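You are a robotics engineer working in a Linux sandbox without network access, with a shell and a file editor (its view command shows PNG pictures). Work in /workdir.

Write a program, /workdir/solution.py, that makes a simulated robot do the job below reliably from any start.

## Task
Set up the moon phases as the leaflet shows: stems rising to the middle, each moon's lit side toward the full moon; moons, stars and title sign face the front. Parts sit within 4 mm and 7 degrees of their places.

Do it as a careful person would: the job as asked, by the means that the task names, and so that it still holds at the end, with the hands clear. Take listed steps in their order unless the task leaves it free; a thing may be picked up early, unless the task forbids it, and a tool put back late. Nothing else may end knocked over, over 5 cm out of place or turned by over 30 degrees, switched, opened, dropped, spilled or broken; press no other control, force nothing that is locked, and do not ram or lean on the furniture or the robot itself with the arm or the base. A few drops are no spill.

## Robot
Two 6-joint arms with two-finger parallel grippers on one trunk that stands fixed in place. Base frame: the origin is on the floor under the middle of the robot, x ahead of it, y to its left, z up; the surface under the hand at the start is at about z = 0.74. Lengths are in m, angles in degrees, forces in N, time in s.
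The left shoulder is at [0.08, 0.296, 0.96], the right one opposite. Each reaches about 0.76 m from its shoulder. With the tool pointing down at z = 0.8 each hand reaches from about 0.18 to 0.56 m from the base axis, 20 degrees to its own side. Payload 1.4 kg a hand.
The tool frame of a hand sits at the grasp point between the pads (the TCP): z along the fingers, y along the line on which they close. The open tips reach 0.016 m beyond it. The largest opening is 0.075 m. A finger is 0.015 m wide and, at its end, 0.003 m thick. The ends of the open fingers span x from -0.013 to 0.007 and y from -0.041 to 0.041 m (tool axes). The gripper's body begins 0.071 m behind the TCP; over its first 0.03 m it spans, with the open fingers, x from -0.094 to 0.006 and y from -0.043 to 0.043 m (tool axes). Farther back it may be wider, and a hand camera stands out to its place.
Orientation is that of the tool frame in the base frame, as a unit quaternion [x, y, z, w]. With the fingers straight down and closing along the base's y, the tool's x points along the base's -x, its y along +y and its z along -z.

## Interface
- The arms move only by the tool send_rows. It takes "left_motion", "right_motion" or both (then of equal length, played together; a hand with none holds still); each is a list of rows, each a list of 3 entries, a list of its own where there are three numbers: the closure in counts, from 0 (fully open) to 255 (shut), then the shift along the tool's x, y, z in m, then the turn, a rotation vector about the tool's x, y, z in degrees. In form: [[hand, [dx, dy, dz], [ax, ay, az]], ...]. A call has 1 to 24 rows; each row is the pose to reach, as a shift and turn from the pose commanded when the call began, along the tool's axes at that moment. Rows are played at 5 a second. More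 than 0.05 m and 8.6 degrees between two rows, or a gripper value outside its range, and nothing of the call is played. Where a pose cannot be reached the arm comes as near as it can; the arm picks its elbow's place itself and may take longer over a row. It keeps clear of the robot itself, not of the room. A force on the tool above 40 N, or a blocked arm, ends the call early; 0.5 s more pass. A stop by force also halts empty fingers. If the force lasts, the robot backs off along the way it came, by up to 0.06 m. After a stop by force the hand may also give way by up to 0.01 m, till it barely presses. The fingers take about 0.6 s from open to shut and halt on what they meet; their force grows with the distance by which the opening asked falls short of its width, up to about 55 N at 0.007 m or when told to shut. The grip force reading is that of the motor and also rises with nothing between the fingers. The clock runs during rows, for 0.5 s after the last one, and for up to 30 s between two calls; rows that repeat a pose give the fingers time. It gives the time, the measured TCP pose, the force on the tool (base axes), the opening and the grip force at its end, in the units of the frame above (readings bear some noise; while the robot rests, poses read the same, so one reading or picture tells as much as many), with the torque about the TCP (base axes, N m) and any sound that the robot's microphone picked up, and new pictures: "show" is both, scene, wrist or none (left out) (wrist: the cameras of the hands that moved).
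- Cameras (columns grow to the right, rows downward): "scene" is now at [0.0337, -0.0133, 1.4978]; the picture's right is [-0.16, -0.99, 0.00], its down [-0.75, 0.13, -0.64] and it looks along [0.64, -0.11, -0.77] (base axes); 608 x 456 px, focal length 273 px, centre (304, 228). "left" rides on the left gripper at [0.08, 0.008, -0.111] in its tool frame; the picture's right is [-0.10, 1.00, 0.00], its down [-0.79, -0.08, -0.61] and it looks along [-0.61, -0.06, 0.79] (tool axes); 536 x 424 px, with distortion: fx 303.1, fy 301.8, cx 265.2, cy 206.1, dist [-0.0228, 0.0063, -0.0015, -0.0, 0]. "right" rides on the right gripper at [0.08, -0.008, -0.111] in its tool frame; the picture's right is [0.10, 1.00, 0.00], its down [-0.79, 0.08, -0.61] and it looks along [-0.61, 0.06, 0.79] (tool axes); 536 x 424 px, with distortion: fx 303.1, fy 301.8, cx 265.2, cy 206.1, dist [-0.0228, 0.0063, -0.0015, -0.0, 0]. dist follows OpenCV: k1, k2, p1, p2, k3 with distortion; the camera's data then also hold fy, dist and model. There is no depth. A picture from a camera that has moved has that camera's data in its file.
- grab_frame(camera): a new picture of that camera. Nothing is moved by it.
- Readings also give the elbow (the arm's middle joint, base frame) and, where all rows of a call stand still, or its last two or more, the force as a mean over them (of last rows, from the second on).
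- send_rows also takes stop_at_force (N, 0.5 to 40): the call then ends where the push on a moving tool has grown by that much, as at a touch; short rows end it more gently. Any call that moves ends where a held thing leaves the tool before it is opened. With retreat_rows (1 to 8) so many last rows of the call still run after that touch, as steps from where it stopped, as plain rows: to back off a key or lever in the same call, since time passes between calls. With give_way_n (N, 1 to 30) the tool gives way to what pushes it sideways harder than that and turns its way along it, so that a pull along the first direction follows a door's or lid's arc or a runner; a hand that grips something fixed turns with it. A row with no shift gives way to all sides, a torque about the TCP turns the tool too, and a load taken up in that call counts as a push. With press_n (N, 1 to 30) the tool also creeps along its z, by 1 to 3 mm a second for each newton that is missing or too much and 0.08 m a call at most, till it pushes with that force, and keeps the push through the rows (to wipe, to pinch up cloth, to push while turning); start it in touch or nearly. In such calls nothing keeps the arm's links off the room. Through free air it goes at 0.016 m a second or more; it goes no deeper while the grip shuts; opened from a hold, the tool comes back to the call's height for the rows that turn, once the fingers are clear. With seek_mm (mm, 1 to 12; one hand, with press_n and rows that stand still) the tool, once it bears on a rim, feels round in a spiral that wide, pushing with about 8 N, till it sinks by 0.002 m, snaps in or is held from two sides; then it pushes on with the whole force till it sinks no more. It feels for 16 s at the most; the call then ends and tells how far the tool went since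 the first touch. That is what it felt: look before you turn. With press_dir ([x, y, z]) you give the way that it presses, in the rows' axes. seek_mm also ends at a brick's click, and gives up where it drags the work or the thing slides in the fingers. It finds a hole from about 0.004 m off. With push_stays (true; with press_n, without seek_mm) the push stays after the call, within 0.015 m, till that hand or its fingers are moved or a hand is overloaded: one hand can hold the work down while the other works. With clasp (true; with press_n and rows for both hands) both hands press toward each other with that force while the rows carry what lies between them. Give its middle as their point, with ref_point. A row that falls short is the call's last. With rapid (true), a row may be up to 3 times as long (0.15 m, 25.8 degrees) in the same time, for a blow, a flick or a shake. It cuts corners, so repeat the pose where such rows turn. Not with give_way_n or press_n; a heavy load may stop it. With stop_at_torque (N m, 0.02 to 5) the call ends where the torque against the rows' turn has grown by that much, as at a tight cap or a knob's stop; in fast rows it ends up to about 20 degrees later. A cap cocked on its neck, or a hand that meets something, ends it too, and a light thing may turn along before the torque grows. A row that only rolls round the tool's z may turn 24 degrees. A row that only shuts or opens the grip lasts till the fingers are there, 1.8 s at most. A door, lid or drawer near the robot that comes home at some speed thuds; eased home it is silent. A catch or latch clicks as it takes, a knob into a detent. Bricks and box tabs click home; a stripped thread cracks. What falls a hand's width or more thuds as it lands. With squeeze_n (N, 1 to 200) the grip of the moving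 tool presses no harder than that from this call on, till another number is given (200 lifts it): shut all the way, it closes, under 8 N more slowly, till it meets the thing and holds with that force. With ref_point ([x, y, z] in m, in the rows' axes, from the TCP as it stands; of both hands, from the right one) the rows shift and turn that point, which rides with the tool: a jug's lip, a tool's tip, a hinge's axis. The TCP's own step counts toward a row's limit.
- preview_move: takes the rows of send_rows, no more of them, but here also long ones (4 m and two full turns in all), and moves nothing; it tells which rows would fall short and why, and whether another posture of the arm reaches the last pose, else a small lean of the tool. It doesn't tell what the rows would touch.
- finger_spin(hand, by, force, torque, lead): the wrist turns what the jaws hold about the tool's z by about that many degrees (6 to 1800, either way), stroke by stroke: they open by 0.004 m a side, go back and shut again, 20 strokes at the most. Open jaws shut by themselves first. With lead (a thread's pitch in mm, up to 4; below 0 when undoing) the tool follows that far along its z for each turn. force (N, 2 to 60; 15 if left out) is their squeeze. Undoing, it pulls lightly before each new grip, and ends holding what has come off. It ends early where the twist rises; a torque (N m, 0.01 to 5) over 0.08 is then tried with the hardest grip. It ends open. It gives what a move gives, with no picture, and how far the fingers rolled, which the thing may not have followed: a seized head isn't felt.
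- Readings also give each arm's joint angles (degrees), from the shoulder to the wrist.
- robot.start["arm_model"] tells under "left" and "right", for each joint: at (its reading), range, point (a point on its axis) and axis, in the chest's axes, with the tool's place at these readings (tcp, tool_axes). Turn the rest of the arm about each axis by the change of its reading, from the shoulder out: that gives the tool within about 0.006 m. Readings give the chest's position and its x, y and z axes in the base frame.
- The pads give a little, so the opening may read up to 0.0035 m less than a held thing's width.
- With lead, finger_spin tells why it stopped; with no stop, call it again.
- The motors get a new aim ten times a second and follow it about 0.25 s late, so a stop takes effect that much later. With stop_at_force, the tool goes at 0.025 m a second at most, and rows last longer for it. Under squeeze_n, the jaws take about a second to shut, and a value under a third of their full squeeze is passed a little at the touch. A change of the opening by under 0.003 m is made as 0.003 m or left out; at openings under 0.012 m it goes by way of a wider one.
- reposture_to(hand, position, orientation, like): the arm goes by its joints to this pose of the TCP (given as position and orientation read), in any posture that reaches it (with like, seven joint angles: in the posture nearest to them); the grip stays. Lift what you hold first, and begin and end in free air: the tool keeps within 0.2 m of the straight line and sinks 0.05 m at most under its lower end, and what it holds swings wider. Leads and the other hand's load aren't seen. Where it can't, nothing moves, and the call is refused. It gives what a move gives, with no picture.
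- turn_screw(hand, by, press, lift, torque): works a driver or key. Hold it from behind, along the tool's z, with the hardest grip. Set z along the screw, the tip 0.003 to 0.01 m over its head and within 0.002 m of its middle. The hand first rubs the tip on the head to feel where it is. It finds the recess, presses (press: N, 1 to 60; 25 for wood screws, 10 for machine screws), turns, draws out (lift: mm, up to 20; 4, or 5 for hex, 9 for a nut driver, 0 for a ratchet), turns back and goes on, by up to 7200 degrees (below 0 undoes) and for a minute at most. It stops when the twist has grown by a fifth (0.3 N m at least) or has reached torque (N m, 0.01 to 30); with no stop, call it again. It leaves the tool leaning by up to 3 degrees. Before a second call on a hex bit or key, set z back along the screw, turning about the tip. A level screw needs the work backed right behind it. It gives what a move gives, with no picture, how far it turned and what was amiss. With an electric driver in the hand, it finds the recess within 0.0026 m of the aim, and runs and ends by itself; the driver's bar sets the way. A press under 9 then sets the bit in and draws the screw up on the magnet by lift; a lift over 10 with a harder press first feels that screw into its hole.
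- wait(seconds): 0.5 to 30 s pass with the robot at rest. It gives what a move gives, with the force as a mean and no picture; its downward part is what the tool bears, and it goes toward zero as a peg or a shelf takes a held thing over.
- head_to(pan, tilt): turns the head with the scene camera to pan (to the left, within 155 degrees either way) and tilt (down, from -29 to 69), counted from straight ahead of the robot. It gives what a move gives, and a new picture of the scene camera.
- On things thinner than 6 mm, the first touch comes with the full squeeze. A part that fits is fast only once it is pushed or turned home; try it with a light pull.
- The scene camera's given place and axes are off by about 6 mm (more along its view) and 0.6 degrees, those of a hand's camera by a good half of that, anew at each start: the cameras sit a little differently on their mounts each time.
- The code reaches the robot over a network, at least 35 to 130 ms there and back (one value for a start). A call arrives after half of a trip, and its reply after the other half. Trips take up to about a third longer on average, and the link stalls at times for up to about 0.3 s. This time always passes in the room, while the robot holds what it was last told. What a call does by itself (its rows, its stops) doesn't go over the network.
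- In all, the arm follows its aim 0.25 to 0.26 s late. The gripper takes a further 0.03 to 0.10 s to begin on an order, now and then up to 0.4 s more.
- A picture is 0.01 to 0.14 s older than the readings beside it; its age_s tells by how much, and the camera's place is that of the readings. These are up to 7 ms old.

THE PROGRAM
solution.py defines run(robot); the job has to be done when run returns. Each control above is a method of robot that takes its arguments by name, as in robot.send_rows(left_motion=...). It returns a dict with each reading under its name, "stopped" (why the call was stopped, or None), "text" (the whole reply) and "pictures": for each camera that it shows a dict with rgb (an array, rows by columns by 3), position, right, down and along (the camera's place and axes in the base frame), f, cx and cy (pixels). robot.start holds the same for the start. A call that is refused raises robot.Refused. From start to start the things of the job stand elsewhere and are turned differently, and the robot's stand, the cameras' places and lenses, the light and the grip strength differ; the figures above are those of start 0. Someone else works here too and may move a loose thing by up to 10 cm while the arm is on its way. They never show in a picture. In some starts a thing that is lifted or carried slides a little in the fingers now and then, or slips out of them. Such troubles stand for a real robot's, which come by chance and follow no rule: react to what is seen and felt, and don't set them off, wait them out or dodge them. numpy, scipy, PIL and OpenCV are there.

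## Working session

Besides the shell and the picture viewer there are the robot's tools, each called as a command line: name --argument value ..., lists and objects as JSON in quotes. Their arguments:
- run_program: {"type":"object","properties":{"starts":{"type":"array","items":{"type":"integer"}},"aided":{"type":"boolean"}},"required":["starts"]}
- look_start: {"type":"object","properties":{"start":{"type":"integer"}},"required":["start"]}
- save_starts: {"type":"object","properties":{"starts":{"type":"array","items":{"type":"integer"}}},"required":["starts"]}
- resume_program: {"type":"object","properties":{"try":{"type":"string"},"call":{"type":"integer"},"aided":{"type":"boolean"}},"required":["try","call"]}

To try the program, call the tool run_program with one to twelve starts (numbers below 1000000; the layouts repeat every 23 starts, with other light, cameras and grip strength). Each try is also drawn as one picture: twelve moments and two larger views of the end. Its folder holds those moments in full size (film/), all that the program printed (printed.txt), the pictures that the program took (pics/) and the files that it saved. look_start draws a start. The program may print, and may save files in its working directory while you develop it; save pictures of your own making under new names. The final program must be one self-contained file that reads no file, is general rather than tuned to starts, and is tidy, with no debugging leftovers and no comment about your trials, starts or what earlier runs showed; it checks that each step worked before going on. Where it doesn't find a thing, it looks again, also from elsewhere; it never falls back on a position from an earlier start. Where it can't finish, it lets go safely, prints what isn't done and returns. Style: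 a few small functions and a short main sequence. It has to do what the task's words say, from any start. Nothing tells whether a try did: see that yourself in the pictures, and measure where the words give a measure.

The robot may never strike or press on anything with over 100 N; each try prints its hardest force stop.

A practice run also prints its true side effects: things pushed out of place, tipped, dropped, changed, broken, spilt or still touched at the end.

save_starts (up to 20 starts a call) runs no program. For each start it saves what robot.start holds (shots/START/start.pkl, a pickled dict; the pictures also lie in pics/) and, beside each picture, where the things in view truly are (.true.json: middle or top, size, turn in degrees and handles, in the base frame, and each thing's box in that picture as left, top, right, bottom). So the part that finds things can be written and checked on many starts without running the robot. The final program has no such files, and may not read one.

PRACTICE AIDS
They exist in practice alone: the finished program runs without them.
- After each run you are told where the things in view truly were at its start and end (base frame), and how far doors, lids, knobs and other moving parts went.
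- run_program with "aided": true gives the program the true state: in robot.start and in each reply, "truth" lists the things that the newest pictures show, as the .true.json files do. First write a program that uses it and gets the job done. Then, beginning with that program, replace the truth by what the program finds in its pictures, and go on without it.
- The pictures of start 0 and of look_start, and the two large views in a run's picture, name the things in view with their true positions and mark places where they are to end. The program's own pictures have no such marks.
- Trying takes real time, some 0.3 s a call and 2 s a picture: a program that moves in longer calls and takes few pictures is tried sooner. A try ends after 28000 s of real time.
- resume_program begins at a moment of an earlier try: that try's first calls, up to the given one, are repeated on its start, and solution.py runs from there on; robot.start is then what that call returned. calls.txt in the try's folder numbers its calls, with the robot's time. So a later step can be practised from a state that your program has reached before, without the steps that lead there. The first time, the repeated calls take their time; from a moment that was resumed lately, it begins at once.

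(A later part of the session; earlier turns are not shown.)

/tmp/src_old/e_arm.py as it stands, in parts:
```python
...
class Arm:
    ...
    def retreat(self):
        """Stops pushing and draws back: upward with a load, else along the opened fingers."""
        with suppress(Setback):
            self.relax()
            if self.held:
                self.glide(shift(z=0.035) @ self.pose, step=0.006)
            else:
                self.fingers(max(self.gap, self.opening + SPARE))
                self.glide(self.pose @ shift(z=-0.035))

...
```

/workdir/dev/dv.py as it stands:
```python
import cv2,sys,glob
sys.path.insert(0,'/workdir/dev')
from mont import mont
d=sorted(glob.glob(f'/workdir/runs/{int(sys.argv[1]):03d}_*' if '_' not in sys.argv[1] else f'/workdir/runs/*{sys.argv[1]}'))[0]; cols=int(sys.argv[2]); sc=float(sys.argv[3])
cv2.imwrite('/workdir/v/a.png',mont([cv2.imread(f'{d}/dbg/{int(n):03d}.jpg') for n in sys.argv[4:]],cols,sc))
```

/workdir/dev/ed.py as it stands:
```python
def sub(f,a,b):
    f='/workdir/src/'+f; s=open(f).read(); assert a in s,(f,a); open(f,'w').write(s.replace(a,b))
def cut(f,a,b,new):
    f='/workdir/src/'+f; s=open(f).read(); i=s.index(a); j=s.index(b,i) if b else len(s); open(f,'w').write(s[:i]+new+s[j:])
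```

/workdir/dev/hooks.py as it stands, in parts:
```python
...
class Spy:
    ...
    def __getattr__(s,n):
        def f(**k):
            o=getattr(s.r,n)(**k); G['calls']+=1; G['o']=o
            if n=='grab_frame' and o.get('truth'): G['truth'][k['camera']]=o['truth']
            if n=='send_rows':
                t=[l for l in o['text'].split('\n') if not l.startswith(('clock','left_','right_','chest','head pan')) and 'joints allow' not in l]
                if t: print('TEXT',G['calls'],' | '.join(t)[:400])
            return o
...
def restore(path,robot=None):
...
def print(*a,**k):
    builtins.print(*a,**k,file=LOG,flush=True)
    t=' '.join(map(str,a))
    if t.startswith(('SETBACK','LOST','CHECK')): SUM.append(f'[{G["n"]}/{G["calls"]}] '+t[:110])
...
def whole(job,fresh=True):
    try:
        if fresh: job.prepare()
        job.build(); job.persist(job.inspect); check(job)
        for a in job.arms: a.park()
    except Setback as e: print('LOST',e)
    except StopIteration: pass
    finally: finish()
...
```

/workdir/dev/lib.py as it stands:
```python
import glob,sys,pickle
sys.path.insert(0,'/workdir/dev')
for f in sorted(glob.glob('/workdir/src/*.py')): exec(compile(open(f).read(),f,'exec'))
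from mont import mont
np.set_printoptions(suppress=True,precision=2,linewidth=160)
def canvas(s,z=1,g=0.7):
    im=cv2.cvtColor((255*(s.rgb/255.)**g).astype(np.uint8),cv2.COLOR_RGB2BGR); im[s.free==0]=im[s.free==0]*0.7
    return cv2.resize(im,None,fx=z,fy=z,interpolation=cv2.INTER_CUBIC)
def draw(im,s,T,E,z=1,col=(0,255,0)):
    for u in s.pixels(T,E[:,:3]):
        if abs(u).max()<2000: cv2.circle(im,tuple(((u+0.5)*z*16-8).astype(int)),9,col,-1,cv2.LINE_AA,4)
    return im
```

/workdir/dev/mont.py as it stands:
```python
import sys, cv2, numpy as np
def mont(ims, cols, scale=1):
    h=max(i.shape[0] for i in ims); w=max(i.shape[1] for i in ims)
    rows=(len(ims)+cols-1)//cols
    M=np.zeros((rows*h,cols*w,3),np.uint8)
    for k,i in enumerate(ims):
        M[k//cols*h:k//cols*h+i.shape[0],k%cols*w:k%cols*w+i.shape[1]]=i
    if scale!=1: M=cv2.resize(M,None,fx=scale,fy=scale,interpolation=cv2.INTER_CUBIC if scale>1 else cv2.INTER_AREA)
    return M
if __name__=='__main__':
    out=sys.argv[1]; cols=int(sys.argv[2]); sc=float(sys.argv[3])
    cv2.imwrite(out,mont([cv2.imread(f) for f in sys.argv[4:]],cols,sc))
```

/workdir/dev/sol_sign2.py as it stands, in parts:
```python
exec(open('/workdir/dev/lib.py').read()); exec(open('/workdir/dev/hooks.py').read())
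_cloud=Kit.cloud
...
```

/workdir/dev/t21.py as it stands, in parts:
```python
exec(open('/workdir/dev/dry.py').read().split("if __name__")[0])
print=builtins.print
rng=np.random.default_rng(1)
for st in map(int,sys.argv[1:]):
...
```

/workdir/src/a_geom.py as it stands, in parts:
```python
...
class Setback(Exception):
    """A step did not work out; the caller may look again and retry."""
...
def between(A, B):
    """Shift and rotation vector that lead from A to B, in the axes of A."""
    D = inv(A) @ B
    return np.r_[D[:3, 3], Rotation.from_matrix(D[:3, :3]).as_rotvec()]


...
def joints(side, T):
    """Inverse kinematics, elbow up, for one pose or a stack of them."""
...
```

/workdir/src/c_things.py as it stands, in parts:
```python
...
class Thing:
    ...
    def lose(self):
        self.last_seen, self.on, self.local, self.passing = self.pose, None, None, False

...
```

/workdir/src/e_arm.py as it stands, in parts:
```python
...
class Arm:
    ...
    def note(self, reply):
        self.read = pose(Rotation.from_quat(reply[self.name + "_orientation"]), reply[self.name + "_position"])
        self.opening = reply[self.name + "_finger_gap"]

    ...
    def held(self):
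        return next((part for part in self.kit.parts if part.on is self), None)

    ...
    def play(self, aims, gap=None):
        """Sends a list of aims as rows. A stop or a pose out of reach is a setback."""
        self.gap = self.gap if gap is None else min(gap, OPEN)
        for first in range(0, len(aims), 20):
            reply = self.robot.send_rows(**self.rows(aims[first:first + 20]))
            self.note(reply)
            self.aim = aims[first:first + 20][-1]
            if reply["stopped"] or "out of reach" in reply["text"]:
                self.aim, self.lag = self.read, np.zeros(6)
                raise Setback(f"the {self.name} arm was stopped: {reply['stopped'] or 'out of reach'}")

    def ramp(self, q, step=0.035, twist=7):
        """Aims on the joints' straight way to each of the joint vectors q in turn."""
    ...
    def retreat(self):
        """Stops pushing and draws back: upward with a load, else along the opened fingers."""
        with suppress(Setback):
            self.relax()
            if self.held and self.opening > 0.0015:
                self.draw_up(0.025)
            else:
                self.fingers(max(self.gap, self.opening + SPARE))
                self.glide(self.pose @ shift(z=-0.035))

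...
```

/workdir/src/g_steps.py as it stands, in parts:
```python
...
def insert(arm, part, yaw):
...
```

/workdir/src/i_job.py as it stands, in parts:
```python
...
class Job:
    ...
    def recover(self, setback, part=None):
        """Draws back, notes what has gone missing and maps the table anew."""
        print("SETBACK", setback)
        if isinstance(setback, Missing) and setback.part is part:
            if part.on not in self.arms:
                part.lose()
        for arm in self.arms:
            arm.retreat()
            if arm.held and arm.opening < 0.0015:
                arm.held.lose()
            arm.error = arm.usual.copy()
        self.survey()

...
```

```bash
cd /workdir; sed -i 's/^rng=np.random.default_rng(1)/rng=np.random.default_rng(1); G.update(rows=0,grasps=0)/' dev/t21.py; export OMP_NUM_THREADS=1; python dev/t21.py 9 > /tmp/a.txt 2>&1 & python dev/t21.py 11 > /tmp/b.txt 2>&1; wait; cat /tmp/a.txt /tmp/b.txt
```

```text
9 116 mm stem [ 0.47 -0.14] right True [-0.  0. -1.] [ 0.36 -0.06  1.06] ease 37 30 w 0.008 2 3 s
9 116 mm stem [ 0.46 -0.17] right True [-0. -0. -1.] [ 0.36 -0.06  1.06] ease 33 30 w 0.008 2 4 s
9 50 mm stem [ 0.33 -0.36] right True [-0. -0. -1.] [ 0.3  -0.06  1.  ] ease 43 42 w 0.008 1 1 s
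9 50 mm stem [ 0.37 -0.26] right True [ 0. -0. -1.] [0.3 0.  1. ] ease 42 45 w 0.008 1 1 s
9 gibbous moon [0.57 0.2 ] left True [-0.34 -0.   -0.94] [0.3  0.   1.06] ease 44 41 w 0.009 2 4 s
9 gibbous moon [0.49 0.13] left True [-0.17  0.   -0.98] [0.3 0.  1. ] ease 41 25 w 0.009 2 4 s
9 star [ 0.43 -0.15] right True [-0.  0. -1.] [0.36 0.   1.  ] ease 21 44 w 0.008 2 5 s
9 star [ 0.42 -0.19] right True [ 0.17  0.   -0.98] [0.36 0.   1.  ] ease 21 44 w 0.008 2 5 s
9 title sign [ 0.52 -0.07] right True [-0.34  0.   -0.94] [0.3 0.  1. ] ease 30 30 w 0.004 0 0 s
9 title sign [ 0.5  -0.13] right True [-0.  0. -1.] [0.3  0.06 1.  ] ease 27 27 w 0.004 0 0 s
11 116 mm stem [ 0.48 -0.29] right True [-0.  0. -1.] [ 0.36 -0.06  1.06] ease 33 30 w 0.008 2 3 s
11 116 mm stem [ 0.54 -0.3 ] right True [ 0. -0. -1.] [0.36 0.06 1.06] ease 42 39 w 0.008 2 3 s
11 50 mm stem [ 0.41 -0.27] right True [-0.  0. -1.] [ 0.36 -0.06  1.06] ease 37 30 w 0.008 1 1 s
11 50 mm stem [ 0.37 -0.08] right True [-0. -0. -1.] [0.36 0.06 1.06] ease 39 36 w 0.008 1 1 s
11 gibbous moon [0.49 0.02] -70 no grip takes the fallen gibbous moon
11 gibbous moon [ 0.52 -0.  ] left True [-0.34 -0.17 -0.93] [0.3  0.   1.06] ease 34 36 w 0.009 2 4 s
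11 star [ 0.43 -0.27] right True [-0.  0. -1.] [0.36 0.   1.  ] ease 21 44 w 0.008 3 5 s
11 star [ 0.45 -0.25] right True [-0. -0. -1.] [0.3  0.06 1.  ] ease 36 45 w 0.03 3 5 s
11 title sign [ 0.28 -0.04] left True [ 0.17  0.   -0.98] [0.36 0.06 1.  ] ease 44 43 w 0.004 0 0 s
11 title sign [ 0.36 -0.1 ] left True [-0.  0. -1.] [0.3  0.   1.06] ease 43 45 w 0.004 0 1 s
```

run_program --starts '[9]' --aided true

```text
start 9: the program ran to its end; ended at 1120 s after 781 calls; force stops 1, the hardest at 41 N; side effects: none; picture: runs/041_start9/film.png
truly, at the start (base frame, m): slate stand middle [0.338, 0.187, 0.753], turned -75.0 degrees; shortest stem middle [0.409, -0.365, 0.769], turned 118.0 degrees; crescent moon middle [0.551, 0.273, 0.783], turned 176.0 degrees; short stem middle [0.44, -0.286, 0.78], turned 118.0 degrees; half moon middle [0.655, 0.346, 0.783], turned 91.0 degrees; tall stem middle [0.55, -0.351, 0.791], turned 118.0 degrees; gibbous moon middle [0.475, 0.358, 0.783], turned -89.0 degrees; tallest stem middle [0.523, -0.303, 0.802], turned 118.0 degrees; full moon middle [0.595, 0.36, 0.783], turned -89.0 degrees; tall stem middle [0.492, -0.382, 0.791], turned 118.0 degrees; gibbous moon middle [0.606, 0.288, 0.783], turned 124.0 degrees; short stem middle [0.497, -0.255, 0.78], turned 118.0 degrees; half moon middle [0.476, 0.278, 0.783], turned 91.0 degrees; shortest stem middle [0.383, -0.317, 0.769], turned 118.0 degrees; crescent moon middle [0.54, 0.351, 0.783], turned 108.0 degrees; star pin middle [0.435, -0.413, 0.772], turned -62.0 degrees
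truly, at the end (base frame, m): slate stand middle [0.357, 0.004, 0.753], turned -89.0 degrees; shortest stem middle [0.409, -0.365, 0.769], turned 118.0 degrees; crescent moon middle [0.551, 0.273, 0.783], turned 176.0 degrees; short stem middle [0.44, -0.286, 0.78], turned 118.0 degrees; half moon middle [0.655, 0.346, 0.783], turned 91.0 degrees; tall stem middle [0.252, 0.333, 0.744], turned 34.0 degrees; tallest stem middle [0.402, -0.225, 0.744], turned 99.0 degrees; full moon middle [0.595, 0.36, 0.783], turned -89.0 degrees; tall stem middle [0.528, -0.434, 0.744], turned -76.0 degrees; gibbous moon middle [0.606, 0.288, 0.783], turned 124.0 degrees; short stem middle [0.497, -0.255, 0.78], turned 118.0 degrees; half moon middle [0.476, 0.278, 0.783], turned 91.0 degrees; shortest stem middle [0.383, -0.317, 0.769], turned 118.0 degrees; crescent moon middle [0.54, 0.351, 0.783], turned 108.0 degrees; star pin middle [0.435, -0.413, 0.772], turned -62.0 degrees; star pin middle [0.466, -0.334, 0.772], turned -62.0 degrees
[42/201] SETBACK dev drop of 94 mm stem from [ 488. -379.  800.]
[65/286] SETBACK the right arm was stopped: out of reach
[94/426] SETBACK the right arm was stopped: stopped in row 4 (right hand): the force on the tool passed its limit at 41
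[97/453] SETBACK the right arm was stopped: out of reach
[101/487] SETBACK no grip takes the fallen 94 mm stem
[107/521] SETBACK dev drop of 94 mm stem from [396.  -4. 883.]
[114/554] SETBACK the right arm was stopped: out of reach
[117/581] SETBACK the right arm was stopped: out of reach
[124/627] SETBACK the right arm was stopped: stopped in row 8 (right hand): the arm was blocked (hand on something outsi
[136/703] SETBACK the 94 mm stem is not where it was
[139/731] SETBACK the 94 mm stem is not where it was
[142/759] SETBACK the 94 mm stem is not where it was
```

```bash
cd /workdir; cat > dev/lg.sh <<'EOF'
# compact log: lg.sh run [from-regex]
grep -v " q 0\.[6-9]\| sink \|  opening\| slide \| held \[\| hand \[\| grasp \[\| align \|TRUE.*vs\| swing " /workdir/runs/$1*/dbg/log.txt | sed 's/  */ /g' | cut -c1-${2:-150}
EOF
bash dev/lg.sh 041 | head -70
```

```text
True
True
route 14 18.80810105821712 [0.34 0.19] -75.45689460230386 [ 0.36 -0.01] -90.45689460230386
route 1 0.0 [0.36 0. ] -88.96930604892958 [0.36 0. ] -88.96930604892958
PART 55 0 116 mm stem
116 mm stem right 0.008 tilt 15 [-0. 0. 0.08] 60 1.8123290461171988
 place 130 1.2914791427452958
TEXT 74 heard: thud, thud
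SETBACK dev drop of 116 mm stem from [ 488. -210. 861.]
PART 86 0 116 mm stem
 place 130 1.2913998893798673
TEXT 105 right hand out of reach, approached as far as the arm can: row 3 (row 3: joint 4 at its end (1 is at the shoulder); short by 0.016 m and 8.0 
SETBACK the right arm was stopped: out of reach
TEXT 111 right hand out of reach, approached as far as the arm can: row 3 (row 3: joint 4 at its end (1 is at the shoulder); short by 0.003 m and 0.0 
PART 120 0 116 mm stem
 place 60 1.1390790691324468
TEXT 134 right hand out of reach, approached as far as the arm can: row 2 (row 2: joint 4 at its end (1 is at the shoulder); short by 0.004 m and 4.0 
SETBACK the right arm was stopped: out of reach
TEXT 140 right hand out of reach, approached as far as the arm can: row 4 (row 4: joint 4 at its end (1 is at the shoulder); short by 0.003 m and 0.0 
PART 146 0 116 mm stem
 place 40 1.0680998293356823
 [38] r seated [ 0.2 0.5 -18.6 -0.2 0.2 -0.2]
TEXT 172 right hand out of reach, approached as far as the arm can: row 9 (row 9: joint 4 at its end (1 is at the shoulder); short by 0.005 m and 0.0 
SETBACK the right arm was stopped: out of reach
TEXT 178 right hand out of reach, approached as far as the arm can: row 1 (row 1: joint 4 at its end (1 is at the shoulder); short by 0.01 m and 0.0 d
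PART 183 1 94 mm stem
94 mm stem right 0.008 tilt 15 [-0. 0. 0.07] 50 1.8302400733564077
 place 130 1.2958170542130079
SETBACK dev drop of 94 mm stem from [ 488. -379. 800.]
PART 212 1 94 mm stem
 place 130 1.2957509795960558
 [55] r seated [ -0.4 -0.3 -18.2 0.2 0. 0.1]
 [61] r seated [ -0.3 -0.8 -17. 0.1 0.1 0.1]
TEXT 286 right hand out of reach, approached as far as the arm can: row 3 (row 3: joint 4 at its end (1 is at the shoulder); short by 0.005 m and 6.0 
SETBACK the right arm was stopped: out of reach
TEXT 292 right hand out of reach, approached as far as the arm can: row 2 (row 2: joint 4 at its end (1 is at the shoulder); short by 0.003 m and 0.0 
 tight way right -0.007 clear -0.003 at 0.0 arms 0.325 116 mm stem in travel
PART 298 1 94 mm stem
 place 60 0.21794226901916822
 [69] r stand q 0.58 [-0.3 0.4 2.6 0.7 0.3 0.4]
 [71] r stand q 0.54 [-0. -0.7 0.3 0.2 0.7 0. ]
 [73] r stand q 0.59 [-0. -0. -0.4 -0.3 -1.1 -0. ]
 [75] r stand q 0.52 [-0.5 0.2 -2.7 -0.6 0.4 -0.6]
 [77] r stand q 0.58 [-0.2 0.3 0.7 0.3 -0.3 0.2]
 [79] r stand q 0.52 [ 0.1 -0.3 -0.6 -0.3 0.4 -0.2]
 [81] r stand q 0.57 [ 0.1 0. -0.7 0.2 -0.4 0.1]
 [83] r stand q 0.55 [ 0.2 -0.3 0.3 -0. 0.5 -0.1]
 [85] r stand q 0.55 [ 0.5 0.8 -1.2 -0.3 0.1 -0.1]
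 [87] r stand q 0.52 [ 0.1 -0.9 -0.1 -0.3 0.3 -0.2]
 [89] r stand q 0.51 [ 0.2 -2. 0.9 0.1 -0.3 0.1]
 [91] r stand q 0.55 [ 2.1 -1.9 0.1 -0. -0.1 0.4]
TEXT 426 stops so far: 1, the hardest at 41 N | stopped in row 4 (right hand): the force on the tool passed its limit at 41 N (the readings are from a
SETBACK the right arm was stopped: stopped in row 4 (right hand): the force on the tool passed its limit at 41 N (the readings are from after the stop
TEXT 427 stops so far: 1, the hardest at 41 N
TEXT 428 stops so far: 1, the hardest at 41 N
TEXT 429 stops so far: 1, the hardest at 41 N
TEXT 430 stops so far: 1, the hardest at 41 N
TEXT 431 stops so far: 1, the hardest at 41 N
TEXT 432 stops so far: 1, the hardest at 41 N
TEXT 433 stops so far: 1, the hardest at 41 N
TEXT 434 stops so far: 1, the hardest at 41 N
TEXT 435 stops so far: 1, the hardest at 41 N
TEXT 436 stops so far: 1, the hardest at 41 N
TEXT 438 stops so far: 1, the hardest at 41 N
 tight way right -0.003 clear 0.001 at 0.0 arms 0.330 116 mm stem in travel
TEXT 440 stops so far: 1, the hardest at 41 N
PART 441 1 94 mm stem
 place 90 -4.39761085960982
 tight way right -0.004 clear -0.000 at 3.0 arms 0.350 116 mm stem in travel
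TEXT 447 stops so far: 1, the hardest at 41 N
```

```bash
cd /workdir; cat > /tmp/e6.py <<'EOF'
import sys; sys.path.insert(0,'/workdir/dev')
from ed import *
sub('i_job.py',"""            arm.retreat()
            if arm.held and arm.opening < 0.0015:
                arm.held.lose()
""","""            arm.retreat()
""")
sub('e_arm.py',"            if self.held and self.opening > 0.0015:\n                self.draw_up","            if self.held:\n                self.draw_up")
sub('e_arm.py',"""            if reply["stopped"] or "out of reach" in reply["text"]:
                self.aim, self.lag = self.read, np.zeros(6)
                raise Setback(f"the {self.name} arm was stopped: {reply['stopped'] or 'out of reach'}")
""","""            trouble = reply["stopped"] or "out of reach" in reply["text"] and "a pose is out of reach"
            if self.held and self.opening < 0.0015:
                trouble = f"the {self.held.name} has slipped out"
                self.held.lose()
            if trouble:
                self.aim, self.lag = self.read if reply["stopped"] else self.aim, np.zeros(6)
                raise Setback(f"{self.name} arm: {trouble}")
""")
EOF
python /tmp/e6.py; grep -n "out of reach" runs/041_start9/dbg/log.txt | head -2 | cut -c1-400; grep -h "left the tool" -A3 runs/021_start9/printed.txt | cut -c1-200
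```

```text
67:TEXT 105 right hand out of reach, approached as far as the arm can: row 3 (row 3: joint 4 at its end (1 is at the shoulder); short by 0.016 m and 8.0 degrees)
68:SETBACK the right arm was stopped: out of reach
SETBACK the right arm was stopped: stopped in row 12 (right hand): the held thing left the tool; the commanded pose is now the measured one
LOST the 116 mm stem is lost


--
[15/52] SETBACK the right arm was stopped: stopped in row 12 (right hand): the held thing left the tool; the commanded pose is now the measured one
[15/54] LOST the 116 mm stem is lost
```

```bash
cd /workdir; python - <<'EOF'
import sys; sys.path.insert(0,'/workdir/dev')
from ed import *
sub('e_arm.py','self.aim, self.lag = self.read if reply["stopped"] else self.aim, np.zeros(6)','self.aim, self.lag = self.read, np.zeros(6)')
EOF
cat > solution.py <<'EOF'
exec(open('/workdir/dev/lib.py').read())
def run(robot):
    job=Job(robot); arm=job.arms[1]
    def show(t): d=between(arm.aim,arm.read); print(t,(d[:3]*1000).round(1),np.degrees(d[3:]).round(1))
    q0=np.array([-10,5,85,70,0,0.])
    def home(t):
        arm.play(arm.ramp([q0+3,q0,q0,q0])); show(t)
    home('home')
    for sync in (0,0,1,1):
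        q=q0+[0,0,0,34,0,0]
        try: arm.play(arm.ramp([q]))
        except Setback as e: print(e, joints(-1,arm.read))
        if sync:
            o=robot.wait(seconds=0.5); t=o['clock']
            o=robot.reposture_to(hand='right',position=o['right_position'],orientation=o['right_orientation'],like=o['right_joint angles']); arm.note(o); print(o['clock']-t,o['text'][:200].split('\n')[0]); show('synced')
        home('back')
EOF
```

```text
(no output)
```

run_program --starts '[9]' --aided true

```text
start 9: the program ran to its end; ended at 18 s after 13 calls; force stops 0; side effects: none; picture: runs/042_start9/film.png
truly, at the start (base frame, m): slate stand middle [0.338, 0.187, 0.753], turned -75.0 degrees; shortest stem middle [0.409, -0.365, 0.769], turned 118.0 degrees; crescent moon middle [0.551, 0.273, 0.783], turned 176.0 degrees; short stem middle [0.44, -0.286, 0.78], turned 118.0 degrees; half moon middle [0.655, 0.346, 0.783], turned 91.0 degrees; tall stem middle [0.55, -0.351, 0.791], turned 118.0 degrees; gibbous moon middle [0.475, 0.358, 0.783], turned -89.0 degrees; tallest stem middle [0.523, -0.303, 0.802], turned 118.0 degrees; full moon middle [0.595, 0.36, 0.783], turned -89.0 degrees; tall stem middle [0.492, -0.382, 0.791], turned 118.0 degrees; gibbous moon middle [0.606, 0.288, 0.783], turned 124.0 degrees; short stem middle [0.497, -0.255, 0.78], turned 118.0 degrees; half moon middle [0.476, 0.278, 0.783], turned 91.0 degrees; shortest stem middle [0.383, -0.317, 0.769], turned 118.0 degrees; crescent moon middle [0.54, 0.351, 0.783], turned 108.0 degrees; star pin middle [0.435, -0.413, 0.772], turned -62.0 degrees
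truly, at the end (base frame, m): slate stand middle [0.338, 0.187, 0.753], turned -75.0 degrees; shortest stem middle [0.409, -0.365, 0.769], turned 118.0 degrees; crescent moon middle [0.551, 0.273, 0.783], turned 176.0 degrees; short stem middle [0.44, -0.286, 0.78], turned 118.0 degrees; half moon middle [0.655, 0.346, 0.783], turned 91.0 degrees; tall stem middle [0.55, -0.351, 0.791], turned 118.0 degrees; gibbous moon middle [0.475, 0.358, 0.783], turned -89.0 degrees; tallest stem middle [0.523, -0.303, 0.802], turned 118.0 degrees; full moon middle [0.595, 0.36, 0.783], turned -89.0 degrees; tall stem middle [0.492, -0.382, 0.791], turned 118.0 degrees; gibbous moon middle [0.606, 0.288, 0.783], turned 124.0 degrees; short stem middle [0.497, -0.255, 0.78], turned 118.0 degrees; half moon middle [0.476, 0.278, 0.783], turned 91.0 degrees; shortest stem middle [0.383, -0.317, 0.769], turned 118.0 degrees; crescent moon middle [0.54, 0.351, 0.783], turned 108.0 degrees; star pin middle [0.435, -0.413, 0.772], turned -62.0 degrees
home [3.1 0.1 2.3] [0.2 0.9 0.3]
right arm: a pose is out of reach [-9.83  5.04 85.27 87.73  0.06  0.04]
back [ 1.8 -0.6 -0.1] [ 0.3  0.2 -0. ]
right arm: a pose is out of reach [-10.15   4.74  85.29  87.68  -0.08   0.18]
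back [4.  0.5 2.8] [ 0.3  1.3 -0.3]
right arm: a pose is out of reach [-9.89  4.56 85.8  87.21  0.25 -0.14]
0.8000000000000007 clock: 11.3
synced [-0.1  0.2  0.1] [ 0. -0. -0.]
back [3.2 0.3 2.7] [ 0.4  0.9 -0.2]
right arm: a pose is out of reach [-9.86  5.04 85.24 87.41  0.03  0.01]
0.8000000000000007 clock: 16.1
synced [ 0.6 -0.1  0.1] [ 0.   0.1 -0. ]
back [3.3 0.2 2.7] [ 0.4  1.2 -0.1]
```

```bash
cd /workdir; cat > dev/res.sh <<'EOF'
# res.sh run call 'python statements'
d=$(ls -d /workdir/runs/$1* | head -1); f=$d/dbg/c$2.pkl; [ -n "$4" ] && f=$4
cat > /workdir/solution.py <<EOT
exec(open('/workdir/dev/lib.py').read()); exec(open('/workdir/dev/hooks.py').read())
def run(robot):
    job=restore('$f',Spy(robot)); kit=job.kit
    $3
    whole(job,False)
EOT
EOF
bash dev/res.sh 041 55 "G['drop']={0:0.45,1:0.1,2:0.7}; G['only']=[0,1,2]"; sed -i "s/and 'joints allow' not in l\]/and 'joints allow' not in l and not l.startswith('stops so far')]/" dev/hooks.py
```

```text
(no output)
```

resume_program --try "041_start9" --call 55 --aided true

```text
start 9: the program ran to its end; ended at 607 s after 380 calls; force stops 0; side effects: none; picture: runs/043_start9/film.png
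truly, at the start (base frame, m): slate stand middle [0.338, 0.187, 0.753], turned -75.0 degrees; shortest stem middle [0.409, -0.365, 0.769], turned 118.0 degrees; crescent moon middle [0.551, 0.273, 0.783], turned 176.0 degrees; short stem middle [0.44, -0.286, 0.78], turned 118.0 degrees; half moon middle [0.655, 0.346, 0.783], turned 91.0 degrees; tall stem middle [0.55, -0.351, 0.791], turned 118.0 degrees; gibbous moon middle [0.475, 0.358, 0.783], turned -89.0 degrees; tallest stem middle [0.523, -0.303, 0.802], turned 118.0 degrees; full moon middle [0.595, 0.36, 0.783], turned -89.0 degrees; tall stem middle [0.492, -0.382, 0.791], turned 118.0 degrees; gibbous moon middle [0.606, 0.288, 0.783], turned 124.0 degrees; short stem middle [0.497, -0.255, 0.78], turned 118.0 degrees; half moon middle [0.476, 0.278, 0.783], turned 91.0 degrees; shortest stem middle [0.383, -0.317, 0.769], turned 118.0 degrees; crescent moon middle [0.54, 0.351, 0.783], turned 108.0 degrees; star pin middle [0.435, -0.413, 0.772], turned -62.0 degrees
truly, at the end (base frame, m): slate stand middle [0.357, 0.003, 0.753], turned -89.0 degrees; shortest stem middle [0.409, -0.365, 0.769], turned 118.0 degrees; crescent moon middle [0.551, 0.273, 0.783], turned 176.0 degrees; short stem middle [0.44, -0.286, 0.78], turned 118.0 degrees; half moon middle [0.655, 0.346, 0.783], turned 91.0 degrees; tall stem middle [0.367, 0.053, 0.795], turned -143.0 degrees; gibbous moon middle [0.475, 0.358, 0.783], turned -89.0 degrees; tallest stem middle [0.402, -0.219, 0.744], turned 96.0 degrees; full moon middle [0.595, 0.36, 0.783], turned -89.0 degrees; tall stem middle [0.368, -0.046, 0.795], turned -47.0 degrees; gibbous moon middle [0.606, 0.288, 0.783], turned 124.0 degrees; short stem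 middle [0.497, -0.255, 0.78], turned 118.0 degrees; half moon middle [0.476, 0.278, 0.783], turned 91.0 degrees; shortest stem middle [0.383, -0.317, 0.769], turned 118.0 degrees; crescent moon middle [0.54, 0.351, 0.783], turned 108.0 degrees; star pin middle [0.435, -0.413, 0.772], turned -62.0 degrees
[4/15] SETBACK right arm: the 116 mm stem has slipped out
[8/36] SETBACK no grip takes the fallen 116 mm stem
[12/65] SETBACK right arm: the 94 mm stem has slipped out
[19/94] SETBACK the 94 mm stem is not where it was
[31/150] SETBACK the 94 mm stem is not where it was
[47/227] SETBACK no grip takes the fallen 116 mm stem
[53/262] SETBACK right arm: the 94 mm stem has slipped out
[81/369] SETBACK no grip takes the fallen 116 mm stem
```

```bash
cd /workdir; bash dev/lg.sh 043 | head -70
```

```text
PART 0 0 116 mm stem
116 mm stem right 0.008 tilt 15 [-0. 0. 0.08] 60 1.8123290461171988
 place 130 1.2913919370661724
TEXT 14 heard: thud
SETBACK right arm: the 116 mm stem has slipped out
PART 26 0 116 mm stem
 new spot [ 425. -212.5 752. ] 66.894165
 new spot [ 365. -217.5 752. ] 47.917435
 new spot [ 460. -695. 752.] 14.219816
 found 116 mm stem 0.6266514962179619 [ 411.13 -217.29 730.64] 92.80636848833417
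 TRUE tallest stem [ 402. -219. 744.] 90
SETBACK no grip takes the fallen 116 mm stem
PART 47 1 94 mm stem
94 mm stem right 0.008 tilt 15 [-0. 0. 0.06] 50 1.8621717007377725
 place 130 1.295748576660009
SETBACK right arm: the 94 mm stem has slipped out
PART 76 1 94 mm stem
 new spot [ 517.5 -487.5 752. ] 60.019096
 new spot [ 577.5 -487.5 752. ] 24.871485
 new spot [ 455. -697.5 752. ] 24.554619
 found 94 mm stem 0.8270042194092827 [ 529.45 -495.62 746.45] 92.4747837229308
 TRUE tallest stem [ 402. -219. 744.] 90
 TRUE tall stem [ 528. -498. 744.] 90
retrieve 94 mm stem right True [8.64 7.25 4.9 ] [-0.3 0.07 -0.95]
 [19] r loose 0.32 3 [-5.3 -4.5 10.6 -0.8 1.4 -0. ]
SETBACK the 94 mm stem is not where it was
PART 105 1 94 mm stem
 new spot [ 527.5 -487.5 752. ] 85.2629
 new spot [ 467.5 -487.5 752. ] 30.277985
 new spot [ 587.5 -490. 752. ] 19.961279
 found 94 mm stem 0.8185654008438819 [ 532.53 -497.58 740.91] 90.28461248479191
 TRUE tallest stem [ 402. -219. 744.] 90
 TRUE tall stem [ 528. -498. 744.] 90
retrieve 94 mm stem right True [ 2.08 11.82 9. ] [ 0. -0.03 -1. ]
 [26] r loose 0.61 3 [ -0.1 -10.1 6.4 -3. 0.5 0. ]
 [27] r loose 0.48 [-0. 0.2 -0. 0. 0. -0. ]
 [28] r loose 0.39 [ 0. 0.2 -0. 0.1 0. 0. ]
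hand over [0.3 0. 1. ] 30 [-1.55 0. 87.8 ] 0.008 15.000000000000018
 tight way right -0.005 clear -0.001 at 0.0 arms 0.312 fix in travel
 [31] l loose 0.40 3 [ 7.8 11.5 -6.1 2.9 -4.9 -0. ]
SETBACK the 94 mm stem is not where it was
 tight way left -0.005 clear 0.025 at 1.9 arms 0.097 fix in travel
PART 166 1 94 mm stem
hand over [0.3 0.06 1. ] 0 [-1.55 0. 87.8 ] 0.008 15.000000000000018
 [34] l loose 0.67 3 [ 13.5 5.4 -12.1 3.2 -5.3 -0.1]
 [35] l loose 0.57 [ 0.2 0. 0.1 0. -0.2 0. ]
 [36] l loose 0.49 [ 0.1 0.2 -0.4 0.3 0.1 0. ]
 place 40 1.2975859762137865
 tight way right -0.006 clear 0.023 at 1.4 arms 0.050 fix in travel
 [45] l seated [ 0.2 -0. -17. 0. 0.5 -0.2]
 [47] l stands [-0. 0. -0.6 -0. 0.3 39.8]
PART 227 0 116 mm stem
SETBACK no grip takes the fallen 116 mm stem
PART 240 2 94 mm stem
94 mm stem right 0.008 tilt 15 [-0. 0. 0.06] 60 1.853170836570431
 place 140 1.2948319602323377
TEXT 261 heard: thud
SETBACK right arm: the 94 mm stem has slipped out
PART 273 2 94 mm stem
 new spot [452.5 -20. 752. ] 80.37267
 new spot [535. 695. 752.] 12.790293
 new spot [452.5 695. 752. ] 9.617373
 found 94 mm stem 0.8818565400843882 [436.03 -17.65 784. ] 0.44366882145115555
 TRUE tallest stem [ 402. -219. 744.] 90
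retrieve 94 mm stem left False [-1.55 0. 87.8 ] [-0.26 -0.01 -0.96]
 [60] l loose 0.78 3 [ 9. -3.6 -4.1 0.4 1. 0. ]
 [61] l loose 0.70 [-0.2 0. -0. -0. 0.2 -0. ]
 [62] l loose 0.64 [-0.1 -0.1 -0.1 -0.1 0.2 -0. ]
 place 50 1.2985707139819285
 [71] l seated [ 7. -0.2 -17.4 0.1 -2.2 0. ]
```

```bash
cd /workdir; python dev/dv.py 043_start9 4 0.42 6 7 8 17 18 19 27 28 29 30 31 36
```

```text
(no output)
```

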